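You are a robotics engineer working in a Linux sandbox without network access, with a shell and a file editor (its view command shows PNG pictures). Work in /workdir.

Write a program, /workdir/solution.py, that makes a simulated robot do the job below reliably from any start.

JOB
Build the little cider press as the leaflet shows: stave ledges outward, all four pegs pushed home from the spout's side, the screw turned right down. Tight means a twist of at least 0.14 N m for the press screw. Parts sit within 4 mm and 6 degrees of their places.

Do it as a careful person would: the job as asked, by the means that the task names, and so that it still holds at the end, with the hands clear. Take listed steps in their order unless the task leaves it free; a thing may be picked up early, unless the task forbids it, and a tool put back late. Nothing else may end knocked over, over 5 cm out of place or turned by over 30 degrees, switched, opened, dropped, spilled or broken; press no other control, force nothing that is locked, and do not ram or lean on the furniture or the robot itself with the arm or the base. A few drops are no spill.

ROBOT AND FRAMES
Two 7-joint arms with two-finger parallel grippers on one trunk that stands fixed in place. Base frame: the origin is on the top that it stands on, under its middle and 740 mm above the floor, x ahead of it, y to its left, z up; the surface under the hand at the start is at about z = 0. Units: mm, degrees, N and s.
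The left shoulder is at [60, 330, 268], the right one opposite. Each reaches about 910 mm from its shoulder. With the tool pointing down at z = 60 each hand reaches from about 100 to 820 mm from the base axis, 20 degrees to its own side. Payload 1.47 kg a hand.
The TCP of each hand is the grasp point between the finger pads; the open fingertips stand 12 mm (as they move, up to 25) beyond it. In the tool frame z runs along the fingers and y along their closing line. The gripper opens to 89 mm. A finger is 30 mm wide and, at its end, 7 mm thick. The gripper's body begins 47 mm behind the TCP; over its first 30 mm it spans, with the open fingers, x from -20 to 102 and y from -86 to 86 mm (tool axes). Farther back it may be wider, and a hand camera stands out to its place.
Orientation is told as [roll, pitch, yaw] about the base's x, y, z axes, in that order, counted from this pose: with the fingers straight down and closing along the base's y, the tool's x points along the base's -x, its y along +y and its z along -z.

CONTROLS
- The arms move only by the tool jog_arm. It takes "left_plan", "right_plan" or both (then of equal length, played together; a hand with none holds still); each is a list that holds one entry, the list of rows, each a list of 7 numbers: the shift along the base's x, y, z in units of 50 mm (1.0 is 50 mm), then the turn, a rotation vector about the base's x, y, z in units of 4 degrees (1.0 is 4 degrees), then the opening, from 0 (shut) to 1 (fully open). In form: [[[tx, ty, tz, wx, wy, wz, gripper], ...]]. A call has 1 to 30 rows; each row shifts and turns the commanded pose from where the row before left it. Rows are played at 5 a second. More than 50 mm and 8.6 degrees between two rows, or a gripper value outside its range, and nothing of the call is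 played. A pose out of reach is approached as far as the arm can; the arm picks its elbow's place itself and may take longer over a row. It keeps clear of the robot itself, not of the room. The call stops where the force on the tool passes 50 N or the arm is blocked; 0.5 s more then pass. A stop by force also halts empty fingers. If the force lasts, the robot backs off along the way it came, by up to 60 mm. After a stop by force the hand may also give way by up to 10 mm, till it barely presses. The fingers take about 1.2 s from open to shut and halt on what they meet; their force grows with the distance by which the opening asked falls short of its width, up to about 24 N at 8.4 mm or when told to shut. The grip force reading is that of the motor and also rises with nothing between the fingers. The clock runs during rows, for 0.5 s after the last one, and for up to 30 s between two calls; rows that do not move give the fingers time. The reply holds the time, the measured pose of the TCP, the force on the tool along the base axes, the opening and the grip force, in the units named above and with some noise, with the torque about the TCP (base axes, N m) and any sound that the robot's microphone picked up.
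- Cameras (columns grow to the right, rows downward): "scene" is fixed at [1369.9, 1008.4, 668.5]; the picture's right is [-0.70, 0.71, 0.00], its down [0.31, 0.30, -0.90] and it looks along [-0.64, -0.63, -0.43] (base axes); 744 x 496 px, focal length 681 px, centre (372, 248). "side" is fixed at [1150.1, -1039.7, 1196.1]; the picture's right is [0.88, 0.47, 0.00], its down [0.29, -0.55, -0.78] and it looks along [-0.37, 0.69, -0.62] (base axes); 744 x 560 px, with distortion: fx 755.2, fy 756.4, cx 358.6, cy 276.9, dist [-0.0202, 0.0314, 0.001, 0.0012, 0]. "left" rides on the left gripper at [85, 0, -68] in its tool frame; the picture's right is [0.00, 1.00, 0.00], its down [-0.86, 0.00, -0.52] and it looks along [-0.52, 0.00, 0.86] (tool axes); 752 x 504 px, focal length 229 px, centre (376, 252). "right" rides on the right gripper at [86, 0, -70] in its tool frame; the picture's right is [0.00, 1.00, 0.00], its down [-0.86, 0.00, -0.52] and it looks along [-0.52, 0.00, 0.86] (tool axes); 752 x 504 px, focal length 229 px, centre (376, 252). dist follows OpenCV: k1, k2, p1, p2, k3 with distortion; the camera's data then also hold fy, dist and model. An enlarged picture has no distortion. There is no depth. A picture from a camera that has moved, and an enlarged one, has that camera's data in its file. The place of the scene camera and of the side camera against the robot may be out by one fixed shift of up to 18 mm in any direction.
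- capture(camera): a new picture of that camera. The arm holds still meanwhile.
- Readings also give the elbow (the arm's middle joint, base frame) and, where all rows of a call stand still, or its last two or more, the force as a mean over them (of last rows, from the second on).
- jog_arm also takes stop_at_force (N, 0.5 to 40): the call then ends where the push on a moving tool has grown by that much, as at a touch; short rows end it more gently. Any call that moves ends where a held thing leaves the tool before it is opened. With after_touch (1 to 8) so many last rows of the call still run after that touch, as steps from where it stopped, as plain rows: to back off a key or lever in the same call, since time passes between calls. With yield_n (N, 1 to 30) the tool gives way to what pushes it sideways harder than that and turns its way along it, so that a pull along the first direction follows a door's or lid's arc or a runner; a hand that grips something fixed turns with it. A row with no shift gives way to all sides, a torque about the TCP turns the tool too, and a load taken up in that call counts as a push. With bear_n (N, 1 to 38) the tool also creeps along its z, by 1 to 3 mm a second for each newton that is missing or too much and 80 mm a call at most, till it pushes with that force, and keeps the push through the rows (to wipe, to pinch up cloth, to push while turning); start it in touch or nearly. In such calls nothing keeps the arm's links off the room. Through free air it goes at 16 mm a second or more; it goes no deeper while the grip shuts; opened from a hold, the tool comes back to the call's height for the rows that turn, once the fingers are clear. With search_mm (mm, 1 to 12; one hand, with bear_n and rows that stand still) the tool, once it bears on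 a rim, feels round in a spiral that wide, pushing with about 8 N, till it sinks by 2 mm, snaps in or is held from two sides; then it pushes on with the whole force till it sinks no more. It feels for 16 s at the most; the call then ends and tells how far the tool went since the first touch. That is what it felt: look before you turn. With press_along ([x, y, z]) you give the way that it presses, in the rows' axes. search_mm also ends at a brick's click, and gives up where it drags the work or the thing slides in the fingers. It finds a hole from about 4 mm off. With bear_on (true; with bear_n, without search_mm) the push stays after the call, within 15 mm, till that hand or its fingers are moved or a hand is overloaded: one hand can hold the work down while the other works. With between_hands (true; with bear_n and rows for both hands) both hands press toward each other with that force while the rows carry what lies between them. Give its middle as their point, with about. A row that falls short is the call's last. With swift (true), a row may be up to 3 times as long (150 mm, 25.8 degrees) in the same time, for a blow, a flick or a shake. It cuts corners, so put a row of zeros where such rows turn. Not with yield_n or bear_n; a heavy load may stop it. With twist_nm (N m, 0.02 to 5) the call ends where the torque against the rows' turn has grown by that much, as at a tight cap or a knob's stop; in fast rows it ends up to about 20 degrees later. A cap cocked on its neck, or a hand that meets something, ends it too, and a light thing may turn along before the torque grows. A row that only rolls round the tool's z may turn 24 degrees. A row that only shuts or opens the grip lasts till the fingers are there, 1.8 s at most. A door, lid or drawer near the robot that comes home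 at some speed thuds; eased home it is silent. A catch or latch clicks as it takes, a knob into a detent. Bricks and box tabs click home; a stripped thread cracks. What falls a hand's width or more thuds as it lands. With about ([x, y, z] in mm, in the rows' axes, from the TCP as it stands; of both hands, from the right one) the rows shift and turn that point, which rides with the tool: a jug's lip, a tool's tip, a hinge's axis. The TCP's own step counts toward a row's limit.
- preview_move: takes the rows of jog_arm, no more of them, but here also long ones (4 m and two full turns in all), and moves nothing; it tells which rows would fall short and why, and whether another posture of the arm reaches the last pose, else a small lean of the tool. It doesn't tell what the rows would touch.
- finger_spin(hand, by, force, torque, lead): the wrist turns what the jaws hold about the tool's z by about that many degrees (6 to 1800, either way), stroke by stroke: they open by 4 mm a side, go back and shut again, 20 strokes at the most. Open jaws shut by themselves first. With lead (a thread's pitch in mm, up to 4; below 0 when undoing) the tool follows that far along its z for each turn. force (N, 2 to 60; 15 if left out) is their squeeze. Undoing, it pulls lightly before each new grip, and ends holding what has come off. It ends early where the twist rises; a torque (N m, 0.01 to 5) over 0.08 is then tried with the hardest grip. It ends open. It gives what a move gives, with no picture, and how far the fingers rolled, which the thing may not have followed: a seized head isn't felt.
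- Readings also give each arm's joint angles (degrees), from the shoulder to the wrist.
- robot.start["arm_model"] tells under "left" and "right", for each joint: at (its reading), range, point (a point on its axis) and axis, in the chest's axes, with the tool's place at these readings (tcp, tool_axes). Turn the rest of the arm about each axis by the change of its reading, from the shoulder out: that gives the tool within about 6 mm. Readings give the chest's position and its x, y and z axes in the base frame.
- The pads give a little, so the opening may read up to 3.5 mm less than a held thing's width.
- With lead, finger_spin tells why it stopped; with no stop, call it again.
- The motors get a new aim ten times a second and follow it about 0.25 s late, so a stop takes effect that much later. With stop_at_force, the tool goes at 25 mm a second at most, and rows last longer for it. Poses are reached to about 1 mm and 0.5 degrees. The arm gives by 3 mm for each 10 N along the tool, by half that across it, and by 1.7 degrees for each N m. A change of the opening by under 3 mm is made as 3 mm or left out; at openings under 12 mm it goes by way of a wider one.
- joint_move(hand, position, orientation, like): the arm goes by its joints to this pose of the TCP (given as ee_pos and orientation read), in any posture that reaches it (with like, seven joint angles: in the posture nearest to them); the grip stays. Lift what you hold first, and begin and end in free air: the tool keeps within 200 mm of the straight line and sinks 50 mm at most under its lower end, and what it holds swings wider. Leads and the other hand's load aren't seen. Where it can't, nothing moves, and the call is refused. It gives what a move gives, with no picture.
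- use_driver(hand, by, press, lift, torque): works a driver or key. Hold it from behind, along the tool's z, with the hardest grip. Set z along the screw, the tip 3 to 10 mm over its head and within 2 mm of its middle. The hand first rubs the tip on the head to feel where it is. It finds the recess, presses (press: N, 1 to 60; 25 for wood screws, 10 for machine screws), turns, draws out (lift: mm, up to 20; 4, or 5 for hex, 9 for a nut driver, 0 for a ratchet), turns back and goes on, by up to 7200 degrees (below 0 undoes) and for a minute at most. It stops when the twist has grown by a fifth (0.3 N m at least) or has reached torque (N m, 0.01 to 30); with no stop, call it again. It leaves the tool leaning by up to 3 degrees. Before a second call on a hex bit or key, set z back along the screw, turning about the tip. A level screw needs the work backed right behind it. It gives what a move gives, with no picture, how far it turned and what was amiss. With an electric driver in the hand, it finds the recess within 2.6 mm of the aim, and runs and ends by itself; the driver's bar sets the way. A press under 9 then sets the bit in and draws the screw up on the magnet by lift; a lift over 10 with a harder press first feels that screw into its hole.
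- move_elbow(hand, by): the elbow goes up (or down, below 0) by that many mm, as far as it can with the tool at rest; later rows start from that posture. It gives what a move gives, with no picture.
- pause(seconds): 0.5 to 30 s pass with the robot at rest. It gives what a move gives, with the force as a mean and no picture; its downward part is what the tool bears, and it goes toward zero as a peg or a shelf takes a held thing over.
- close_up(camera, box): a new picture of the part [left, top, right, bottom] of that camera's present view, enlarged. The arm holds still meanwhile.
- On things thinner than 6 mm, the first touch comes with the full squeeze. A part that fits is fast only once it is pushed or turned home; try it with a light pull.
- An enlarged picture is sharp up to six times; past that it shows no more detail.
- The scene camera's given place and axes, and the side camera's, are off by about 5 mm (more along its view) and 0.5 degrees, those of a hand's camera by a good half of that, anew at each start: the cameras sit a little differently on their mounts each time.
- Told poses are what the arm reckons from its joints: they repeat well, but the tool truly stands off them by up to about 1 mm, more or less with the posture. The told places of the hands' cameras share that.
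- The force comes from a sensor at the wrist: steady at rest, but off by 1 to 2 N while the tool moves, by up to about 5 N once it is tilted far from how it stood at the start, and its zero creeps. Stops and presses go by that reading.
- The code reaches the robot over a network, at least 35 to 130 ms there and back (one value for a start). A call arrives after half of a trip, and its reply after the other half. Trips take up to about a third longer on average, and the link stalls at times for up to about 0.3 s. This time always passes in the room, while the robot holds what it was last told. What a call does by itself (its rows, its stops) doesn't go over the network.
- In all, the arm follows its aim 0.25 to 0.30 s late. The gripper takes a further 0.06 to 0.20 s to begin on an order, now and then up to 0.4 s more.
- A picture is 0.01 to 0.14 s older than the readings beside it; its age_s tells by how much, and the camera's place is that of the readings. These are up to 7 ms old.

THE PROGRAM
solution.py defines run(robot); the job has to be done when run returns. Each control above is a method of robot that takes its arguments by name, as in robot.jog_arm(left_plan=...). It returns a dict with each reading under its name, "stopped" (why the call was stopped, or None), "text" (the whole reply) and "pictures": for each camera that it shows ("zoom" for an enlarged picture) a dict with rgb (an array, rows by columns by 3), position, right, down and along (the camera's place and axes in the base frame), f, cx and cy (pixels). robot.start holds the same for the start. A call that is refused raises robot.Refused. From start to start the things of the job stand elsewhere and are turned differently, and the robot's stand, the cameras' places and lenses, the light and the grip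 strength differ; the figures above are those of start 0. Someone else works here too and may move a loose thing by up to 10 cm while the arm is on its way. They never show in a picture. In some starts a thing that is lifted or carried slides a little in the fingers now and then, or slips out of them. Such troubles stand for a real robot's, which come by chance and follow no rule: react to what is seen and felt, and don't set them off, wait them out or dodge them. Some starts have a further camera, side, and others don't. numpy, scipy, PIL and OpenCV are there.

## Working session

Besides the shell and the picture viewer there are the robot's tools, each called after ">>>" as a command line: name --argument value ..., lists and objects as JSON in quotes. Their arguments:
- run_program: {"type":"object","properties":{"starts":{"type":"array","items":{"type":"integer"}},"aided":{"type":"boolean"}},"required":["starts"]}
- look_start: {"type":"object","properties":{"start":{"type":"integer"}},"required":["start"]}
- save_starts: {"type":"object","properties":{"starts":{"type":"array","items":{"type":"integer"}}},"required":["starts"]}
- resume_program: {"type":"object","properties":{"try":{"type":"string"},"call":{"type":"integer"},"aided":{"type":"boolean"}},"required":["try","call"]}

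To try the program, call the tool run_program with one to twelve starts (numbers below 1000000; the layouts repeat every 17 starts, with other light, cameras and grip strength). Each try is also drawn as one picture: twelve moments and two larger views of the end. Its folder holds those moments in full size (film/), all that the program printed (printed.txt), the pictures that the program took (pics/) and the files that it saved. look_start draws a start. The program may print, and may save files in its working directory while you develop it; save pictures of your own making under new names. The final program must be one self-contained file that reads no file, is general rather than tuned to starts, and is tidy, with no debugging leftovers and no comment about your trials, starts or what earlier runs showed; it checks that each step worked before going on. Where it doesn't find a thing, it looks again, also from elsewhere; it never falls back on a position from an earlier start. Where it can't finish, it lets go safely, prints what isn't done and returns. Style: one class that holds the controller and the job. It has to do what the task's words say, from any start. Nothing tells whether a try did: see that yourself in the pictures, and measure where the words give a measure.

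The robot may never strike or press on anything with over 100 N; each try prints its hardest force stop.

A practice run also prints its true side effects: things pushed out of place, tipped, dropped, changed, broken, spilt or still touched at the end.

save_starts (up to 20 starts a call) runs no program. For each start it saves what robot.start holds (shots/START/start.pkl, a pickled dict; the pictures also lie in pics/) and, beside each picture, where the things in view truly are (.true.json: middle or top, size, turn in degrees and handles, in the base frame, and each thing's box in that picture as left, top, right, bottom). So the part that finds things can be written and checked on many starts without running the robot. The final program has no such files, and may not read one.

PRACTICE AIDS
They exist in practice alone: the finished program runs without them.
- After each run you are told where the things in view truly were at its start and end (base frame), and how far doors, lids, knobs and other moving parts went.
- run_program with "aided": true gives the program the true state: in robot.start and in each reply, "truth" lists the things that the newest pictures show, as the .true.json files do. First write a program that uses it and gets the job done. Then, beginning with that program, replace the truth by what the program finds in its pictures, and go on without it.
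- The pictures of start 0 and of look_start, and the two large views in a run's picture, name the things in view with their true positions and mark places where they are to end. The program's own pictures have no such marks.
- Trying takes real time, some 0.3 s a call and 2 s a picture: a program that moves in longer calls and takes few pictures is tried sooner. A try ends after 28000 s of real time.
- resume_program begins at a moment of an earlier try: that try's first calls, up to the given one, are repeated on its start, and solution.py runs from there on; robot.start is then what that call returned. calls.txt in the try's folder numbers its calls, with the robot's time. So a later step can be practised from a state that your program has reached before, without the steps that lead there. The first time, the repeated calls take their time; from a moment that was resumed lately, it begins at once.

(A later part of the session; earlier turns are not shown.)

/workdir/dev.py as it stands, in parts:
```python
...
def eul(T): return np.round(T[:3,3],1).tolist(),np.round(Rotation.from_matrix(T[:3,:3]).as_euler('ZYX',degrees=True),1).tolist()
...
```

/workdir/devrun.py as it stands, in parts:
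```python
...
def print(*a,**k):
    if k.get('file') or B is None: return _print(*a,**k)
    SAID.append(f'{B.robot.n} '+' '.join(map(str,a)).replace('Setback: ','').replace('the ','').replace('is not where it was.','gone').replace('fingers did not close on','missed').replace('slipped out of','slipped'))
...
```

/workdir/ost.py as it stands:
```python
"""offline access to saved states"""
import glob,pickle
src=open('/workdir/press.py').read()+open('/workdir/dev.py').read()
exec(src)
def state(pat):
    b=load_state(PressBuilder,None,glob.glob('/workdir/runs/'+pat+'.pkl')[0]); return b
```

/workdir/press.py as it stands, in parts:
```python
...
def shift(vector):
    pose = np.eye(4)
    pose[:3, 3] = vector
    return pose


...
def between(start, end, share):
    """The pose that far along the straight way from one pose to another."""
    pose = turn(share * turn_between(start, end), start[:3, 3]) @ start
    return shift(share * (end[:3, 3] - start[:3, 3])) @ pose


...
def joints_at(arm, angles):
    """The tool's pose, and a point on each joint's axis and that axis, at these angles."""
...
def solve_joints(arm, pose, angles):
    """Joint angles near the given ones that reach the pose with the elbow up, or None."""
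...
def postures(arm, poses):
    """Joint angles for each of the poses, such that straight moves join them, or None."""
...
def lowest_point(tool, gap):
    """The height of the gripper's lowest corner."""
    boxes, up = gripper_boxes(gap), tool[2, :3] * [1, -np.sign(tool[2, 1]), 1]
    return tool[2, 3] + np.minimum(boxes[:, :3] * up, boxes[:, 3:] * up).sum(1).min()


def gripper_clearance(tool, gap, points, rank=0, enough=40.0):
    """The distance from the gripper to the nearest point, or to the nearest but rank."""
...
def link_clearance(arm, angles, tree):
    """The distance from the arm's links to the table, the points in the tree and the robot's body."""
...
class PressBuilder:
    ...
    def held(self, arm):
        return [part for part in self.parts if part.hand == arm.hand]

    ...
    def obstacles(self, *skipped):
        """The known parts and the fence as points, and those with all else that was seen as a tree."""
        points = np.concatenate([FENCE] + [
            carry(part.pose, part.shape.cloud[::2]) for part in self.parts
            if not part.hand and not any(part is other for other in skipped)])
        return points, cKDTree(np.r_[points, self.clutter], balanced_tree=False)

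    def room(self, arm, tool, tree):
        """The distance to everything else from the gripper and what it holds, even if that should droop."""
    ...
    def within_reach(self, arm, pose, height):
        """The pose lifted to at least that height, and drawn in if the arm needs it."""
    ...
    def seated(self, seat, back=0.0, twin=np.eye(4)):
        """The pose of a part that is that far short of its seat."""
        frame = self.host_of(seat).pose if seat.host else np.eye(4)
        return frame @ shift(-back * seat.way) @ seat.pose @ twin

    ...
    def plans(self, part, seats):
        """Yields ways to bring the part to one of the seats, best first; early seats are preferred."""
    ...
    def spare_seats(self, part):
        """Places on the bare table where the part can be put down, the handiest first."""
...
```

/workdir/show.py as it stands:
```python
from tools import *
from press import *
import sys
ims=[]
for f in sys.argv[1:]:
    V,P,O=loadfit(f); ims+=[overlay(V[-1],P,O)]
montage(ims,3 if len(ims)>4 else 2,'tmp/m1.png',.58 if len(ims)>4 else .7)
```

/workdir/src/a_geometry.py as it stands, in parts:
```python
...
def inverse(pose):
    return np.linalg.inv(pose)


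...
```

View /workdir/tmp/m1.png

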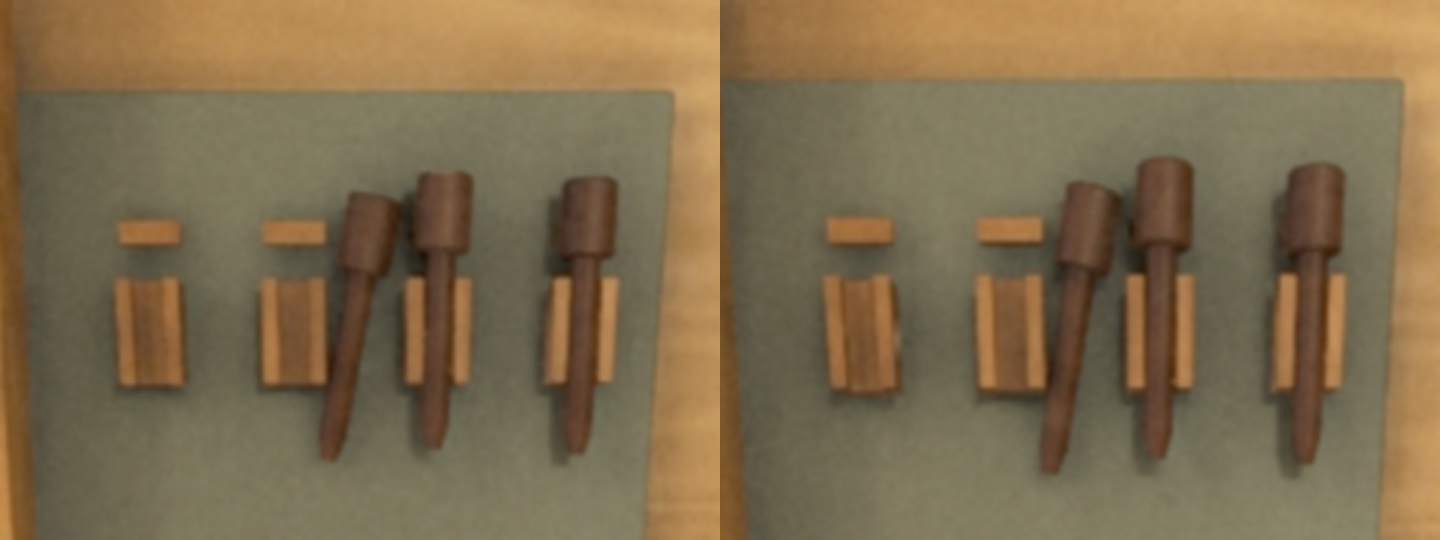

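```bash
cd /workdir && ./lg 037_start152 585 600 200 | cut -c1-250 | tail -16; ./lg 037_start141 266 274 200 | cut -c1-250 | tail -12;  ./lg 037_start136 305 318 200 | cut -c1-220 | tail -14
```

```text
589 l 1102.7 [685.2,348.3,72.9] [-0.2,-5.6,172.6] F [-0.28,-0.31,1.08] T [0.12,-0.07,-0.01] g 24.4 
590 l 1105.7 [680.8,348.9,28.3] [-0.2,-5.6,172.6] F [-0.2,-0.5,1.19] T [0.11,-0.06,-0.01] g 24.4 
591 l 1107.5 [680.7,349.7,28.1] [0.2,-5.4,172.6] F [-0.41,-0.33,1.0] T [0.08,-0.06,0.0] g 15.6 
592 l 1109.5 [681.0,349.4,36.0] [0.2,-5.3,172.6] F [-0.52,-0.29,0.98] T [0.07,-0.09,-0.01] g 15.6 
593 l 1112.1 [681.1,349.9,73.0] [0.2,-5.3,172.6] F [-0.55,-0.24,1.17] T [0.05,-0.09,-0.01] g 15.6 
# put peg left cost 5.7 ([598.0,118.0,8.0],[45.0,90.0,0.0])
# no swing left ([680.5,349.2,73.4],[-7.3,5.4,180.0]) ([584.4,104.4,66.6],[-135.0,10.0,-180.0])
594 l 1116.1 [681.1,349.7,119.5] [0.2,-5.3,172.6] F [-0.67,-0.04,1.32] T [0.09,-0.11,-0.01] g 15.6 
595 joint l 1118.7 [453.5,259.8,478.1] [0.2,0.0,169.9] F [-0.6,-0.3,1.0] T [0.08,-0.1,0.0] g 15.6 
596 l 1120.7 [453.5,259.7,478.1] [0.2,0.0,169.8] F [-0.57,-0.28,1.01] T [0.08,-0.09,0.0] g 15.6 
# no swing left ([453.5,259.1,477.9],[-10.2,0.0,180.0]) ([584.4,104.4,66.6],[-135.0,10.0,-180.0])
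# EXC there is no free way for the left arm
#state 596 ['peg']
# 596 aside peg
# EXC 'types.SimpleNamespace' object has no attribute 'cost'
#state 596 end
# put stave right cost 3.8 [1]
# no swing right ([626.0,-48.4,146.3],[-97.6,0.1,179.9]) ([427.7,240.4,251.0],[30.4,0.0,180.0])
270 joint r 406.2 [355.4,-60.6,477.6] [0.0,0.1,-137.9] F [0.0,0.0,-0.1] T [-0.01,0.01,0.0] g 10.9 
271 r 407.5 [355.6,-60.5,477.8] [0.0,0.1,-137.4] F [0.04,0.09,-0.11] T [-0.03,0.0,0.0] g 10.9 
# no swing right ([355.5,-60.3,478.0],[42.4,0.0,180.0]) ([427.7,240.4,251.0],[30.4,0.0,180.0])
# EXC there is no free way for the right arm
#state 271 ['stave']
# 271 aside stave
# put stave right cost 0.8 ([610.0,70.0,0.0],[135.0,0.0,0.0])
272 joint r 411.9 [610.6,70.2,130.4] [0.1,0.0,-135.2] F [0.1,0.1,-0.2] T [-0.03,0.03,0.02] g 10.9 
273 r 413.1 [610.3,69.8,130.9] [0.1,-0.1,-134.8] F [0.1,0.29,-0.05] T [-0.04,0.02,0.01] g 10.9 
# fit held stave [-0.06 0. -0.26 -0.09 -0.02 0. ] s0.68 1s
307 l 475.4 [612.7,-35.1,151.8] [-0.2,-0.1,-91.9] F [-0.1,0.53,-0.29] T [-0.02,-0.03,0.0] g 20.0 
# fit inspect stave [-0.92 1.19 2.23 -0.07 0.05 -3.46] s0.58/0.61
309 l 476.9 [612.5,-33.9,149.0] [-0.1,-0.1,-95.4] F [0.0,0.4,-0.29] T [-0.08,0.01,0.0] g 20.0 
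310 l 479.9 [612.1,-33.7,104.0] [-0.1,-0.1,-95.4] F [-0.08,0.18,-0.4] T [-0.02,-0.02,0.01] g 20.0 
311 l 481.5 [612.2,-33.7,104.2] [-0.1,-0.1,-95.2] F [-0.08,0.15,-0.12] T [-0.06,-0.02,0.14] g 11.2 
312 l 483.4 [612.2,-33.9,110.7] [-0.1,-0.1,-95.2] F [0.2,0.69,-4.97] T [-0.06,0.01,0.14] g 11.2 
313 l 484.7 [613.0,-34.3,110.4] [0.0,-0.1,-95.0] F [0.7,0.4,-1.2] T [-0.08,-0.01,0.1] g 11.2 ["row 4: F
314 l 486.6 [613.0,-34.3,110.3] [0.0,-0.1,-95.0] F [0.11,0.47,-0.29] T [-0.06,0.03,0.01] g 20.0 
315 l 488.6 [613.0,-34.0,160.9] [0.0,-0.1,-95.0] F [-0.02,0.7,-0.14] T [-0.06,0.03,0.02] g 20.0 
# EXC the stave is caught
#state 315 ['stave']
# inspect stave ([538.3,-81.6,11.4],[-1.9,-0.1,0.0]) left grip ([0.0,0.0,91.0],[90.0,0.0,180.0]) 11
316 joint l 490.5 [490.8,-140.2,177.5] [0.2,0.2,-92.0] F [0.2,-0.2,-0.4] T [0.02,0.05,0.01] g 20.0 
317 l 491.7 [490.7,-140.3,177.5] [0.1,0.1,-92.1] F [-0.01,0.37,-0.16] T [-0.08,-0.03,0.01] g 20.0 
```

```bash
cd /workdir && cat > tmp/t17.py <<'E'
from ost import *
def why(b,arm,poses):
    tree,now=b.obstacles()[1],np.array(b.reading[arm.hand+'_joint angles']); print('now',now, 'room now',b.room(arm,arm.aim,tree),'room end',b.room(arm,poses[0],tree))
    for height in (0,*range(120,481,60)):
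        up,over=(b.within_reach(arm,pose,height) for pose in (arm.aim,poses[0]))
        first,last=solve_joints(arm,up,now),postures(arm,[over,*poses])
        if last is None: print(height,'nopost',postures(arm,[over]) is None,postures(arm,poses) is None); continue
        angles=np.linspace(now if first is None else first,last[0],25)
        r=[b.room(arm,joints_at(arm,a)[0],tree) for a in angles]; l=[link_clearance(arm,a,tree)+10 for a in angles]
        print(height,first is None,np.round(last[0]),'room',round(min(r)),np.argmin(r),'link',round(min(l)),np.argmin(l),[np.round([b.room(arm,between(e,t,s),tree) for s in np.linspace(0,1,8)]) for e,t in((poses[0],over),)])
def P(p,e): 
    T=shift(p); T[:3,:3]=Rotation.from_euler('ZYX',e,degrees=True).as_matrix(); return T
if __name__=='__main__':
  b=state('037_start152/state596'); T=P([584.4,104.4,66.6],[-135.0,10.0,-180.0]); print(eul(T)); why(b,b.arms['left'],[T,T,shift(-40*Z)@T])
  b=state('037_start141/state271'); T=P([427.7,240.4,251.0],[30.4,0.0,180.0]); why(b,b.arms['right'],[T,T,shift(-106*Z)@T])
E
./p tmp/t17.py; grep -n "REFUSED" runs/037*/log.txt | cut -c1-220; ./p show.py '037_start136/fit0308*' | tail -1
```

```text
([584.4, 104.4, 66.6], [-135.0, 10.0, -180.0])
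now [  4.6  -8.1   4.6  83.8   0.9 104.3  -0.7] room now 40.0 room end 9.72891440879787
0 False [  28.   29.   -2.  107.  -13.   42. -100.] room -28 19 link 2 22 [array([10., 10., 10., 10., 10., 10., 10., 10.])]
120 False [  28.   24.   -2.  105.  -12.   49. -101.] room -19 21 link 20 24 [array([10.,  8.,  7.,  6.,  4.,  3.,  2.,  0.])]
180 False [  28.   19.   -1.  101.  -11.   57. -103.] room -11 21 link 61 24 [array([ 10.,   7.,   4.,   1.,  -2.,  -4.,  -7., -10.])]
240 False [  28.   17.   -1.   95.  -10.   66. -104.] room -6 20 link 163 0 [array([10.,  5.,  1., -3., -7., -5., -3.,  9.])]
300 False [  28.   16.   -1.   87.  -10.   75. -106.] room 16 22 link 163 0 [array([10.,  4., -2., -8., -0.,  4., 13., 20.])]
360 False [  28.   17.   -1.   75.   -9.   85. -107.] room 40 0 link 163 0 [array([10.,  2., -5., -3.,  5., 18., 29., 40.])]
420 False [  28.   22.   -1.   58.   -9.   97. -109.] room 40 0 link 163 0 [array([10.,  1., -8., -4., 14., 29., 40., 40.])]
480 nopost False False
now [ 41.8  -8.1   0.5  84.    0.1 104.1  -0.3] room now 40.0 room end 12.202349244806252
0 nopost False True
120 nopost False True
180 nopost False True
240 nopost False True
300 nopost False True
360 nopost False True
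420 nopost False True
480 nopost True True
runs/037_start142/log.txt:128:148 joint_move REFUSED it found no way there; nothing moved {'position': [580.0, -373.0, 150.0], 'like': [-24.8, 52.6, -9.6, 84.3, 71.1, 115.7, -143.0], 'orientation': [90.0, 90.0, 0.0]}
runs/037_start147/log.txt:487:474 joint_move REFUSED it found no way there; nothing moved {'position': [384.7, 71.3, 330.0], 'like': [22.1, -28.0, -1.8, 138.5, 48.1, 59.5, -89.2], 'orientation': [-0.0, 45.0, 92.3]}
```

View /workdir/tmp/m1.png

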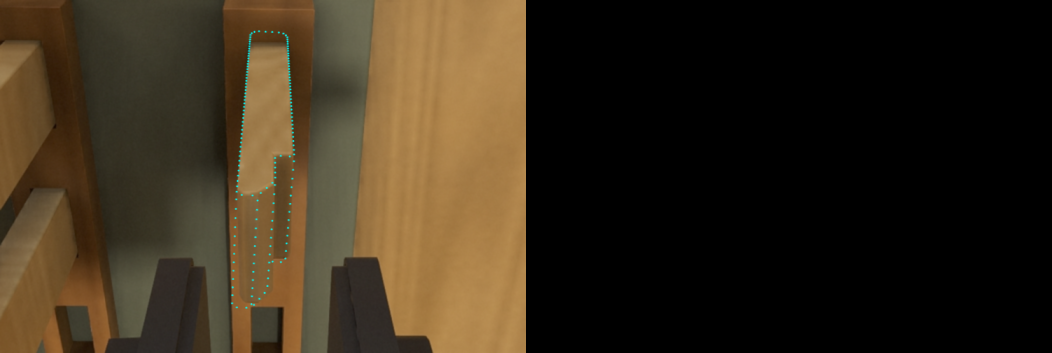

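```bash
cd /workdir && grep -n "def make_kind" -A50 src/a_geometry.py | cut -c1-150; cat > tmp/t18.py <<'E'
from ost import *
b=state('037_start152/state596'); part=b.held(b.arms['left'])[0]; print(eul(part.pose), eul(part.gripped), eul(part.source.pose))
S=b.spare_seats(part); print(len(S),[eul(s.pose) for s in S[:3]])
n=0
for c in b.plans(part,S):
    n+=1
    if n<4: print(c.cost,eul(c.seat.pose))
print(n)
arm=b.arms['left']; points,tree=b.obstacles(part)
for s in S[:8]:
    t=b.seated(s)@inverse(part.pose); print(round(lowest_point(t,15.6),2),round(gripper_clearance(t,23.6,points),1),round(lowest_point(t,23.6),2),round(gripper_clearance(t,23.6,b.clutter,25),1))
E
./p tmp/t18.py; ./lg 037_start152 578 590 200 | grep "^#" | cut -c1-200
```

```text
([-15.6, 0.0, 21.7], [0.0, -80.0, 0.0]) ([-15.6, 0.0, 21.7], [0.0, -80.0, 0.0]) ([663.4, 351.4, 8.2], [-7.3, 85.4, 180.0])
48 [([298.0, 268.0, 8.0], [45.0, 90.0, 0.0]), ([268.0, 232.0, 8.0], [-45.0, 90.0, 0.0]), ([268.0, 232.0, 8.0], [-45.0, 90.0, 0.0])]
0
0.28 14.9 0.33 26.3
0.28 40.0 0.33 40.0
0.28 40.0 0.33 40.0
0.28 11.5 0.33 20.9
0.28 -9.1 0.33 -2.4
0.28 -9.1 0.33 -2.4
0.28 -0.8 0.33 -0.5
0.28 -16.9 0.33 8.7
# enter True [ 1.97 0.22 0.77 0.03 -0. -0.1 ]
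# fit sits peg [-1.87 0.42 0.96 -0.66 0.31 -0. ] s0.71
# sits True short [ 0.1 0.65 1.73 -0.63 0.31 -0.11]
#state 582 ['peg']
# 582 aside peg
# inspect peg ([663.2,351.4,9.3],[-7.4,86.1,180.0]) left grip ([-18.8,-0.0,-18.8],[0.0,80.0,0.0]) 16
# fit inspect peg [ 1.09 0.01 -0.14 -0.05 0.68 0. ] s0.67/0.67
```

```bash
cd /workdir; ls; cat cfg.json; wc -l src/*.py
```

```text
__pycache__
ba.py
build.py
cfg.json
dev.py
dev0.py
dev1.py
devrun.py
ed.py
lg
lx
m2.py
m3.py
m4.py
m5.py
m6.py
m7.py
m_bed.py
map.py
ost.py
p
pics
press.py
runs
shots
show.py
show2.py
solution.py
src
start0
tmp
tools.py
vis0.py
{}
   285 src/a_geometry.py
   251 src/b_vision.py
   252 src/c_finding.py
   270 src/d_arm.py
   936 src/e_job.py
  1994 total
```

```bash
cd /workdir; cat src/e_job.py | head -420
```

```text
# ----------------------------------------------------------------------------- the job

def square(part):
    """Spins a peg or a tipped plate, which looks the same either way, so that its x points down."""
    if part.name in ("peg", "plate") and part.pose[2, 2] < 0.99:
        part.pose = part.pose @ turn(heading(-part.pose[2, :2]) * Z)


def upright_on_table(pose):
    return shift(pose[:3, 3] * [1, 1, 0]) @ turn(heading(pose[:3, 0]) * Z)


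def close(pose, other, distance, angle):
    return (np.linalg.norm(pose[:3, 3] - other[:3, 3]) < distance
            and np.linalg.norm(turn_between(pose, other)) < angle)


def make_seat(name, pose, entry, clear, host="bed", way=-Z, short=0, beyond=4, leeway=6, feel=(0 * X,)):
    """Where a part belongs, in the frame of its host, and how it gets there.

    The part travels along way. It is clear of everything at the distance clear and enters at
    the distance entry; it is let go short of its place by short, or by up to leeway more. feel
    lists sideways offsets, in the part's axes, to try where it does not enter.
    """
    return SimpleNamespace(name=name, pose=pose, entry=entry, clear=clear, host=host, way=way, short=short,
                           beyond=beyond, leeway=leeway, feel=feel)


def peg_seats(host, height):
    return [make_seat("peg", shift([x, -24, height]) @ turn(-90 * X) @ turn(90 * Z), 54, 70, host, Y, 18, 0, 12,
                      [0 * X, *(1.5 * level(a) for a in (0, 180, 90, 270))]) for x in (-118, 118)]


def round_about(radii):
    return [0 * X, *(r * level(a) for r in radii for a in (0, 180, 90, 270, 45, 225, 135, 315))]


STEPS = {
    "staves": [make_seat("stave", turn(36 * k * Z) @ shift([52, 0, 54]), 14, 106,
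                         feel=[y * Y for y in (0, 0.6, -0.6, 1.2, -1.2, 1.8, -1.8)]) for k in range(10)],
    "hoop": [make_seat("hoop", shift(134 * Z), 16, 140, feel=round_about([2]))],
    "pressing plate": [make_seat("plate", shift(68 * Z), 82, 105, feel=round_about([2]))],
    "uprights": [make_seat("upright", shift([x, 0, 22]), 28, 70, feel=round_about([1.1, 2.4]))
                 for x in (-118, 118)],
    "lower pegs": peg_seats("bed", 35),
    "crossbeam": [make_seat("beam", shift(196 * Z), 28, 50, feel=round_about([2]))],
    "upper pegs": peg_seats("beam", 15),
    "screw": [make_seat("screw", shift(80 * Z), 64, 85, "beam", short=15.5, feel=round_about([2]))],
}
COUNTS = {"plate": 1, "beam": 1, "upright": 2, "stave": 10, "hoop": 1, "screw": 1, "peg": 4}
FINISHED = ("hoop", "peg", "screw")
WEIGHTS = {"plate": 1.8, "beam": 4, "upright": 1.8, "stave": 0.4, "hoop": 2, "screw": 2.6, "peg": 0.3}
PARKS = {"left": pointing_down([330, 520, 380], 200), "right": pointing_down([360, -430, 360], 150)}
LOOKOUTS = [("left", [480, 220, 450]), ("left", [560, 480, 450]), ("left", [320, 500, 450]),
            ("right", [460, -130, 450]), ("right", [660, -130, 430]), ("right", [290, -50, 550])]
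SEARCH_SPOTS = [(520, 220), (620, 480), (380, 500), (520, -130), (700, 130), (330, 230), (700, -120), (450, -330),
                (540, 720), (280, 740), (330, -60)]
# The lookouts do not cover the space beyond this wall of points, so the arms keep out of it.
FENCE = np.mgrid[60:820:12, 805:806, 12:250:12].reshape(3, -1).T
HOST_SLACK = np.array([2, 2, 0.7, 0.03, 0.03, 1.5])
SCENE_SLACK = np.array([2, 2, 0.3, 0.01, 0.01, 0.01])
SPARE_GAP = 8
DROOP = 0.55  # degrees for each mm that a held part's middle is off the pads
TIGHT_TWIST = 0.28
PATIENCE = 14


class PressBuilder:
    """Drives the two arms and builds the press."""

    def __init__(self, robot):
        self.robot, self.reading = robot, robot.start
        self.arms = {hand: make_arm(robot.start, hand) for hand in PARKS}
        for arm, other in itertools.permutations(self.arms.values()):
            arm.body = body_around(arm, other, PARKS[other.hand])
        self.scene = make_view(robot.start["pictures"]["scene"], "scene")
        self.parts, self.doubts, self.unsearched = [], [], []
        self.surveyed, self.setbacks, self.most_home = False, 0, 0
        self.clutter, self.table = np.zeros((0, 3)), np.zeros((0, 3))
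        self.rng = np.random.default_rng(0)

    # ---------------------------------------------------------------------- moving

    def tool(self, arm):
        return pose_of(self.reading, arm.hand)

    def held(self, arm):
        return [part for part in self.parts if part.hand == arm.hand]

    def play(self, arm, rows, end, **options):
        """Plays rows that lead to the pose end; tells whether the tool got there unhindered."""
        for first in range(0, len(rows), 30):
            self.reading = self.robot.jog_arm(**{arm.hand + "_plan": [rows[first:first + 30]]}, **options)
            if self.reading["stopped"]:
                break
        return self.arrived(arm, end)

    def arrived(self, arm, end):
        tool = self.tool(arm)
        there = (not self.reading["stopped"] and np.linalg.norm(tool[:3, 3] - end[:3, 3]) < 5
                 and np.linalg.norm(turn_between(tool, end)) < 3)
        arm.aim, arm.parked = end if there else tool, False
        if arm.gap == 0 and self.held(arm) and self.reading[arm.hand + "_finger_gap"] < 3:
            raise RuntimeError(f"the {self.held(arm)[0].name} slipped out of the {arm.hand} hand")
        return there

    def jog(self, arm, *legs, **options):
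        """Goes straight through legs, each (pose, mm a row), and settles there."""
        rows, at = [], arm.aim
        for pose, step in legs:
            rows, at = rows + rows_through(at, [pose], arm.gap, step), pose
        return self.play(arm, rows + rows_through(at, [at, at], arm.gap, 1), at, **options)

    def move(self, arm, pose, step=45, **options):
        if not self.jog(arm, (pose, step), **options):
            raise RuntimeError(f"the {arm.hand} arm was held up on its way")

    def set_gap(self, arm, gap):
        arm.gap = min(gap, FULL_GAP)
        self.play(arm, rows_through(arm.aim, [arm.aim] * 3, arm.gap, 1), arm.aim)

    def obstacles(self, *skipped):
        """The known parts and the fence as points, and those with all else that was seen as a tree."""
        points = np.concatenate([FENCE] + [
            carry(part.pose, part.shape.cloud[::2]) for part in self.parts
            if not part.hand and not any(part is other for other in skipped)])
        return points, cKDTree(np.r_[points, self.clutter], balanced_tree=False)

    def room(self, arm, tool, tree):
        """The distance to everything else from the gripper and what it holds, even if that should droop."""
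        gap = self.reading[arm.hand + "_finger_gap"]
        room = min(gripper_clearance(tool, gap, tree.data, 2), lowest_point(tool, gap))
        for part in self.held(arm):
            lever = np.cross(tool[2, :3], middle(part) - PADS)[1]
            points = np.concatenate([carry(tool @ turn(droop * Y, PADS) @ part.pose, part.shape.cloud[::12])
                                     for droop in (0, DROOP * lever)])
            room = min(room, points[:, 2].min(), tree.query(points, distance_upper_bound=40)[0].min(),
                       arm.body.query(points)[0].min() - BODY_RADIUS)
        return room

    def within_reach(self, arm, pose, height):
        """The pose lifted to at least that height, and drawn in if the arm needs it."""
        inwards = -level(heading(pose[:3, 3] - arm.points[0]))
        for back in range(0, 121, 20):
            lifted = shift(max(height - pose[2, 3], 0) * Z + back * inwards) @ pose
            if postures(arm, [lifted]):
                return lifted
        return pose

    def routes(self, arm, poses):
        """Yields ever higher ways to the first pose, in a posture that also reaches the others.

        A way is (the least room on it, the pose to rise to, the pose to sink from, the joint angles between).
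        """
        tree, now = self.obstacles()[1], np.array(self.reading[arm.hand + "_joint angles"])
        for height in (0, *range(120, 481, 30)):
            up, over = (self.within_reach(arm, pose, height) for pose in (arm.aim, poses[0]))
            first, last = solve_joints(arm, up, now), postures(arm, [over, *poses])
            if last is None:
                continue
            angles = np.linspace(now if first is None else first, last[0], 25)
            room = min(min(self.room(arm, joints_at(arm, a)[0], tree), link_clearance(arm, a, tree) + 10)
                       for a in angles)
            for end, top in ((arm.aim, up), (poses[0], over)):
                rooms = [self.room(arm, between(end, top, share), tree) for share in np.linspace(0, 1, 8)]
                if min(rooms) < min(rooms[0] - 2, 8):
                    room = min(room, *rooms)
            yield room, up, over, angles

    def swing(self, arm, poses, insist=False):
        """Goes over the obstacles to the first of the poses; tells whether there was a way.

        With insist, a way that is refused as a joint move is followed row by row.
        """
        routes = []
        for route in self.routes(arm, poses):
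            routes.append(route)
            if route[0] > 18:
                break
        room, up, over, angles = max(routes, key=lambda route: route[0], default=(0, None, None, None))
        if room < 4:
            return False
        if np.linalg.norm(up - arm.aim) > 1:
            self.move(arm, up)
        try:
            self.reading = self.robot.joint_move(
                hand=arm.hand, position=over[:3, 3].tolist(), like=angles[-1].tolist(),
                orientation=Rotation.from_matrix((over @ DOWN)[:3, :3]).as_euler("xyz", degrees=True).tolist())
        except self.robot.Refused:
            if not insist:
                return False
            self.jog(arm, *((joints_at(arm, a)[0], 30) for a in angles[2:-2:2]), (over, 30))
        return self.arrived(arm, over) and self.jog(arm, (poses[0], 20))

    def travel(self, arm, *poses):
        """Parks the other arm and goes to the first of the poses, if need be by way of a high pose."""
        for other in self.arms.values():
            if other is not arm and not other.parked and poses[0] is not PARKS[arm.hand]:
                self.travel(other, PARKS[other.hand])
                other.parked = True
        if self.swing(arm, poses):
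            return
        outwards = heading(poses[0][:3, 3] + arm.aim[:3, 3] - 2 * arm.points[0])
        high = pointing_down(arm.points[0] + 400 * level(outwards) + 210 * Z, outwards + 180)
        if not (self.swing(arm, [high], insist=True) and self.swing(arm, poses)):
            arm.shunned.append(poses[-1])
            raise RuntimeError(f"there is no free way for the {arm.hand} arm")

    # --------------------------------------------------------------------- looking

    def zoom(self, camera, frame, mount):
        """An enlarged picture of that part of a camera's view."""
        reply = self.robot.close_up(camera=camera, box=[int(v) for v in frame])
        return make_view(reply["pictures"]["zoom"], camera, mount=mount)

    def picture(self, arm, frame):
        view = self.zoom(arm.hand, frame, arm.mount)
        view.tools = {arm.hand: view.told @ inverse(arm.camera)}
        return view

    def look(self, arm, points, border=10):
        """The hand camera's picture of the points."""
        camera = SimpleNamespace(pose=self.tool(arm) @ arm.camera @ arm.mount, lens=arm.lens)
        return self.picture(arm, framing(camera, arm.size, points, border))

    def look_from_afar(self, points, border):
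        """The scene camera's picture of the points."""
        frame = framing(self.scene, np.array(self.scene.image.shape[1::-1]), points, border)
        view = self.zoom("scene", frame, inverse(self.scene.told) @ self.scene.pose)
        view.tools = {hand: self.tool(arm) for hand, arm in self.arms.items()}
        return view

    def views_from_afar(self, points, guides, others):
        """The scene camera's picture of the points, lined up on the guides; none if they do not show."""
        if not guides:
            return []
        view = self.look_from_afar(np.r_[points, [middle(guide) for guide in guides]], 30)
        fit([view], [(guides, np.zeros(6))], (3, 2, 1.5, 1, 0.7, 0.5), others, [([view], SCENE_SLACK)])
        return [view] if min(support(guide, [view], others) for guide in guides) > 0.3 else []

    def blockers(self, arm):
        """All that can hide something from the arm's camera: the parts and its own gripper."""
        gripper = gripper_part(arm.hand, self.reading[arm.hand + "_finger_gap"])
        return [gripper] + [part for part in self.parts if part.hand in (None, arm.hand)]

    def scan(self, arm, position):
        """Five pictures from above, taken in a cross, and the points that they show."""
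        centre = pointing_down([0, 0, 0], 180, 12)
        centre = shift(position - carry(centre, arm.camera[:3, 3])) @ centre
        poses = [shift(30 * way) @ centre for way in (0 * X, X, Y, -X, -Y)]
        self.travel(arm, *poses)
        views = []
        for pose in poses:
            if views:
                self.move(arm, pose)
            views.append(self.picture(arm, (176, 16, 576, 284)))
        return make_scan(views)

    def take_in(self, scans):
        """Notes the bare table and the things other than parts that the scans show."""
        for scan in scans:
            self.clutter, self.table = (points[~in_frame(scan.view, *project(scan.view, points), 60)]
                                        for points in (self.clutter, self.table))
        for scan in scans:
            other = scan.sure & unexplained(scan, [part for part in self.parts if not part.hand], 6)
            points = scan.points[other & scan.edge & (scan.points[..., 2] > 6)]
            crowded = cKDTree(points).query_ball_point(points, 6, return_length=True) > 6
            self.clutter = np.r_[self.clutter, points[crowded]]
            self.table = np.r_[self.table, scan.points[other & (abs(scan.points[..., 2]) < 3)][::5]]

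    def calibrate(self, arm, scanned, bed):
        """Looks at the bed and the fingers with the hand turned, and finds how the camera sits on its mount."""
        towards_arm = level(heading(arm.points[0] - bed.pose[:3, 3]))
        distance = np.linalg.norm((arm.points[0] - bed.pose[:3, 3])[:2])
        spot, near, own = bed.pose[:3, 3] + max(distance - 570, 0) * towards_arm + 270 * Z, [], []
        self.set_gap(arm, 20)
        for yaw in heading(towards_arm) + np.array([-110, -55, 0, 55, 110]):
            self.travel(arm, pointing_down(spot, yaw))
            fingers = fingers_part(arm.hand, self.reading[arm.hand + "_finger_gap"])
            near.append(self.look(arm, carry(bed.pose, bed.shape.points), 20))
            own.append(self.look(arm, carry(self.tool(arm), fingers.shape.points), 15))
        mount_on_fingers(arm, fingers, own)
        if scanned:
            bed.pose = upright_on_table(scanned[0].told @ arm.mount @ inverse(scanned[0].pose) @ bed.pose)
        if mount_on_bed(arm, bed, scanned + near) < 0.6:
            arm.mount = np.eye(4)
            raise RuntimeError(f"the {arm.hand} camera could not be calibrated")
        centre_on_fingers(arm, fingers, own)
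        remount(scanned, arm.mount)

    def calibrate_scene(self, bed):
        """Finds where the scene camera truly stands, from its picture of the bed."""
        view, trials = self.look_from_afar(carry(bed.pose, bed.shape.points), 40), []
        for across, down in itertools.product(range(-35, 36, 7), repeat=2):
            view.pose = view.told @ shift([across, down, 0])
            fit([view], [([bed], np.zeros(6))], (4, 3, 2, 1.5, 1, 0.7, 0.5, 0.4),
                cameras=[([view], [10, 10, 12, 0.4, 0.4, 0.5])])
            trials.append((evidence(bed, [view]), view.pose))
        self.scene.pose = max(trials, key=lambda trial: trial[0])[1]

    def survey(self):
        """Finds the bed, calibrates both hand cameras on it and finds the loose parts."""
        for arm in self.arms.values():
            self.move(arm, shift(max(350 - arm.aim[2, 3], 0) * Z) @ arm.aim)
        for hand, position in LOOKOUTS:
            arm = self.arms[hand]
            first = self.scan(arm, position)
            lift = shift(level_scan(first) * Z)
            for view in first.views:
                view.pose = lift @ view.pose
            self.parts = find([first], "bed", 1, [], self.rng)
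            if self.parts:
                break
        else:
            raise RuntimeError("the press bed was not found")
        bed = self.parts[0]
        bed.pose = upright_on_table(bed.pose)
        self.take_in([first])
        arm.mount = inverse(first.view.told) @ first.view.pose
        self.calibrate(arm, first.views, bed)
        scans, calibrated = [make_scan(first.views)], [hand]
        for hand, spot in LOOKOUTS:
            if hand not in calibrated:
                self.calibrate(self.arms[hand], [], bed)
                calibrated.append(hand)
            if spot is not position:
                scans.append(self.scan(self.arms[hand], spot))
        self.calibrate_scene(bed)
        for name, count in COUNTS.items():
            self.parts += find(scans, name, count, self.parts, self.rng)
        self.take_in(scans)
        self.surveyed = True

    # -------------------------------------------------------------------- planning

    def host_of(self, seat):
        return next((part for part in self.parts if part.name == seat.host), None)

    def seated(self, seat, back=0.0, twin=np.eye(4)):
        """The pose of a part that is that far short of its seat."""
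        frame = self.host_of(seat).pose if seat.host else np.eye(4)
        return frame @ shift(-back * seat.way) @ seat.pose @ twin

    def shortfall(self, part, seat):
        """How far short of the seat the part is; infinite where it is not in line with it."""
        home = self.seated(seat)
        way, offset = home[:3, 3] - self.seated(seat, 1)[:3, 3], carry(home, part.shape.middle) - middle(part)
        if part.name in ("peg", "plate", "screw"):
            askew = angle_between(part.pose[:3, 2], home[:3, 2])
        else:
            askew = min(np.linalg.norm(turn_between(part.pose, home @ twin)) for twin in KINDS[part.name].twins)
        return offset @ way if askew < 5.5 and np.linalg.norm(np.cross(offset, way)) < 3.5 else np.inf

    def enrol(self, part, seat):
        """Notes whether the part is in the seat; some are home only once they have been finished."""
        short = self.shortfall(part, seat)
        inside = -3.5 < short < (seat.entry - 20 if seat.short else 3.5)
        part.seat, part.home = seat if inside else None, inside and (part.home or part.name not in FINISHED)
        if inside:
            spin = heading((inverse(self.seated(seat)) @ part.pose)[:3, 0]) if part.name == "screw" else 0
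            part.pose = self.seated(seat, short if seat.short else 0, turn(spin * Z))
        return inside

    def effort(self, arm, poses, gaps, points, tree):
        """What it costs to bring the gripper to the poses in turn; infinite where it cannot."""
        cost, failures = 0.0, sum(any(close(pose, bad, 50, 20) for pose in poses) for bad in arm.shunned)
        for tool, gap in zip(poses, gaps):
            room = min(gripper_clearance(tool, gap, points), lowest_point(tool, gap))
            if room < 0.3 or gripper_clearance(tool, gap, self.clutter, 25) < -1:
                return np.inf
            cost = max(cost, 0.3 * (4 - room), 0.8 * (3 - gripper_clearance(tool, gap, self.clutter, 3)))
        angles = postures(arm, poses)
        if angles is None or failures > 1 or min(link_clearance(arm, a, tree) for a in angles) < 5:
            return np.inf
        margin, folding = np.min([angles - arm.limits[0], arm.limits[1] - angles]), np.max(angles, axis=0)[3]
        return cost + 0.1 * max(20 - margin, 0) + 0.3 * max(folding - 135, 0) + 6 * failures

    def pick_effort(self, arm, part, grip, points, tree):
        tool = part.pose @ grip.pose
        if lowest_point(tool, grip.width) < cloud(part)[:, 2].min() + 1:
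            return np.inf
        poses = [tool @ shift(-back * Z) for back in (80, 50, 20, 0)] + [shift(45 * Z) @ tool]
        return self.effort(arm, poses, [grip.width + SPARE_GAP] * 4 + [grip.width], points, tree)

    def place_effort(self, arm, seat, twin, grip, points, tree):
        tools = [self.seated(seat, back, twin) @ grip.pose for back in (seat.clear, seat.entry, seat.short)]
        cost = self.effort(arm, tools + [tools[-1], tools[-1] @ shift(-50 * Z)],
                           [grip.width] * 3 + [grip.width + 8] * 2, points, tree)
        if np.isfinite(cost):
            eye, entry = carry(tools[1], arm.camera[:3, 3]), self.seated(seat, seat.entry - 3)[:3, 3]
            cost += 0.3 * (tree.query(np.linspace(entry, eye, 12)[2:])[0].min() < 4)
        return cost

    def plans(self, part, seats):
        """Yields ways to bring the part to one of the seats, best first; early seats are preferred."""
        points, tree = self.obstacles(part)
        order, queue = itertools.count(), []

        def offer(cost, **choice):
            if np.isfinite(cost):
                heapq.heappush(queue, (cost, next(order), choice))

        for arm in self.arms.values():
            if part.hand == arm.hand:
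                width = self.reading[arm.hand + "_finger_gap"]
                offer(0, arm=arm, grip=SimpleNamespace(pose=inverse(part.pose), width=width))
            elif not part.hand:
                for grip in GRIPS[part.name]:
                    missed = sum(close(grip.pose, miss, 5, 8) for miss in part.misses)
                    offer(grip.cost + 3 * arm.parked + 4 * missed, arm=arm, grip=grip)
        while queue:
            cost, _, choice = heapq.heappop(queue)
            if "checked" in choice:
                yield SimpleNamespace(cost=cost, **choice)
            elif "seat" in choice:
                offer(cost + self.place_effort(points=points, tree=tree, **choice), checked=True, **choice)
            else:
                cost += 0 if part.hand else self.pick_effort(part=part, points=points, tree=tree, **choice)
```

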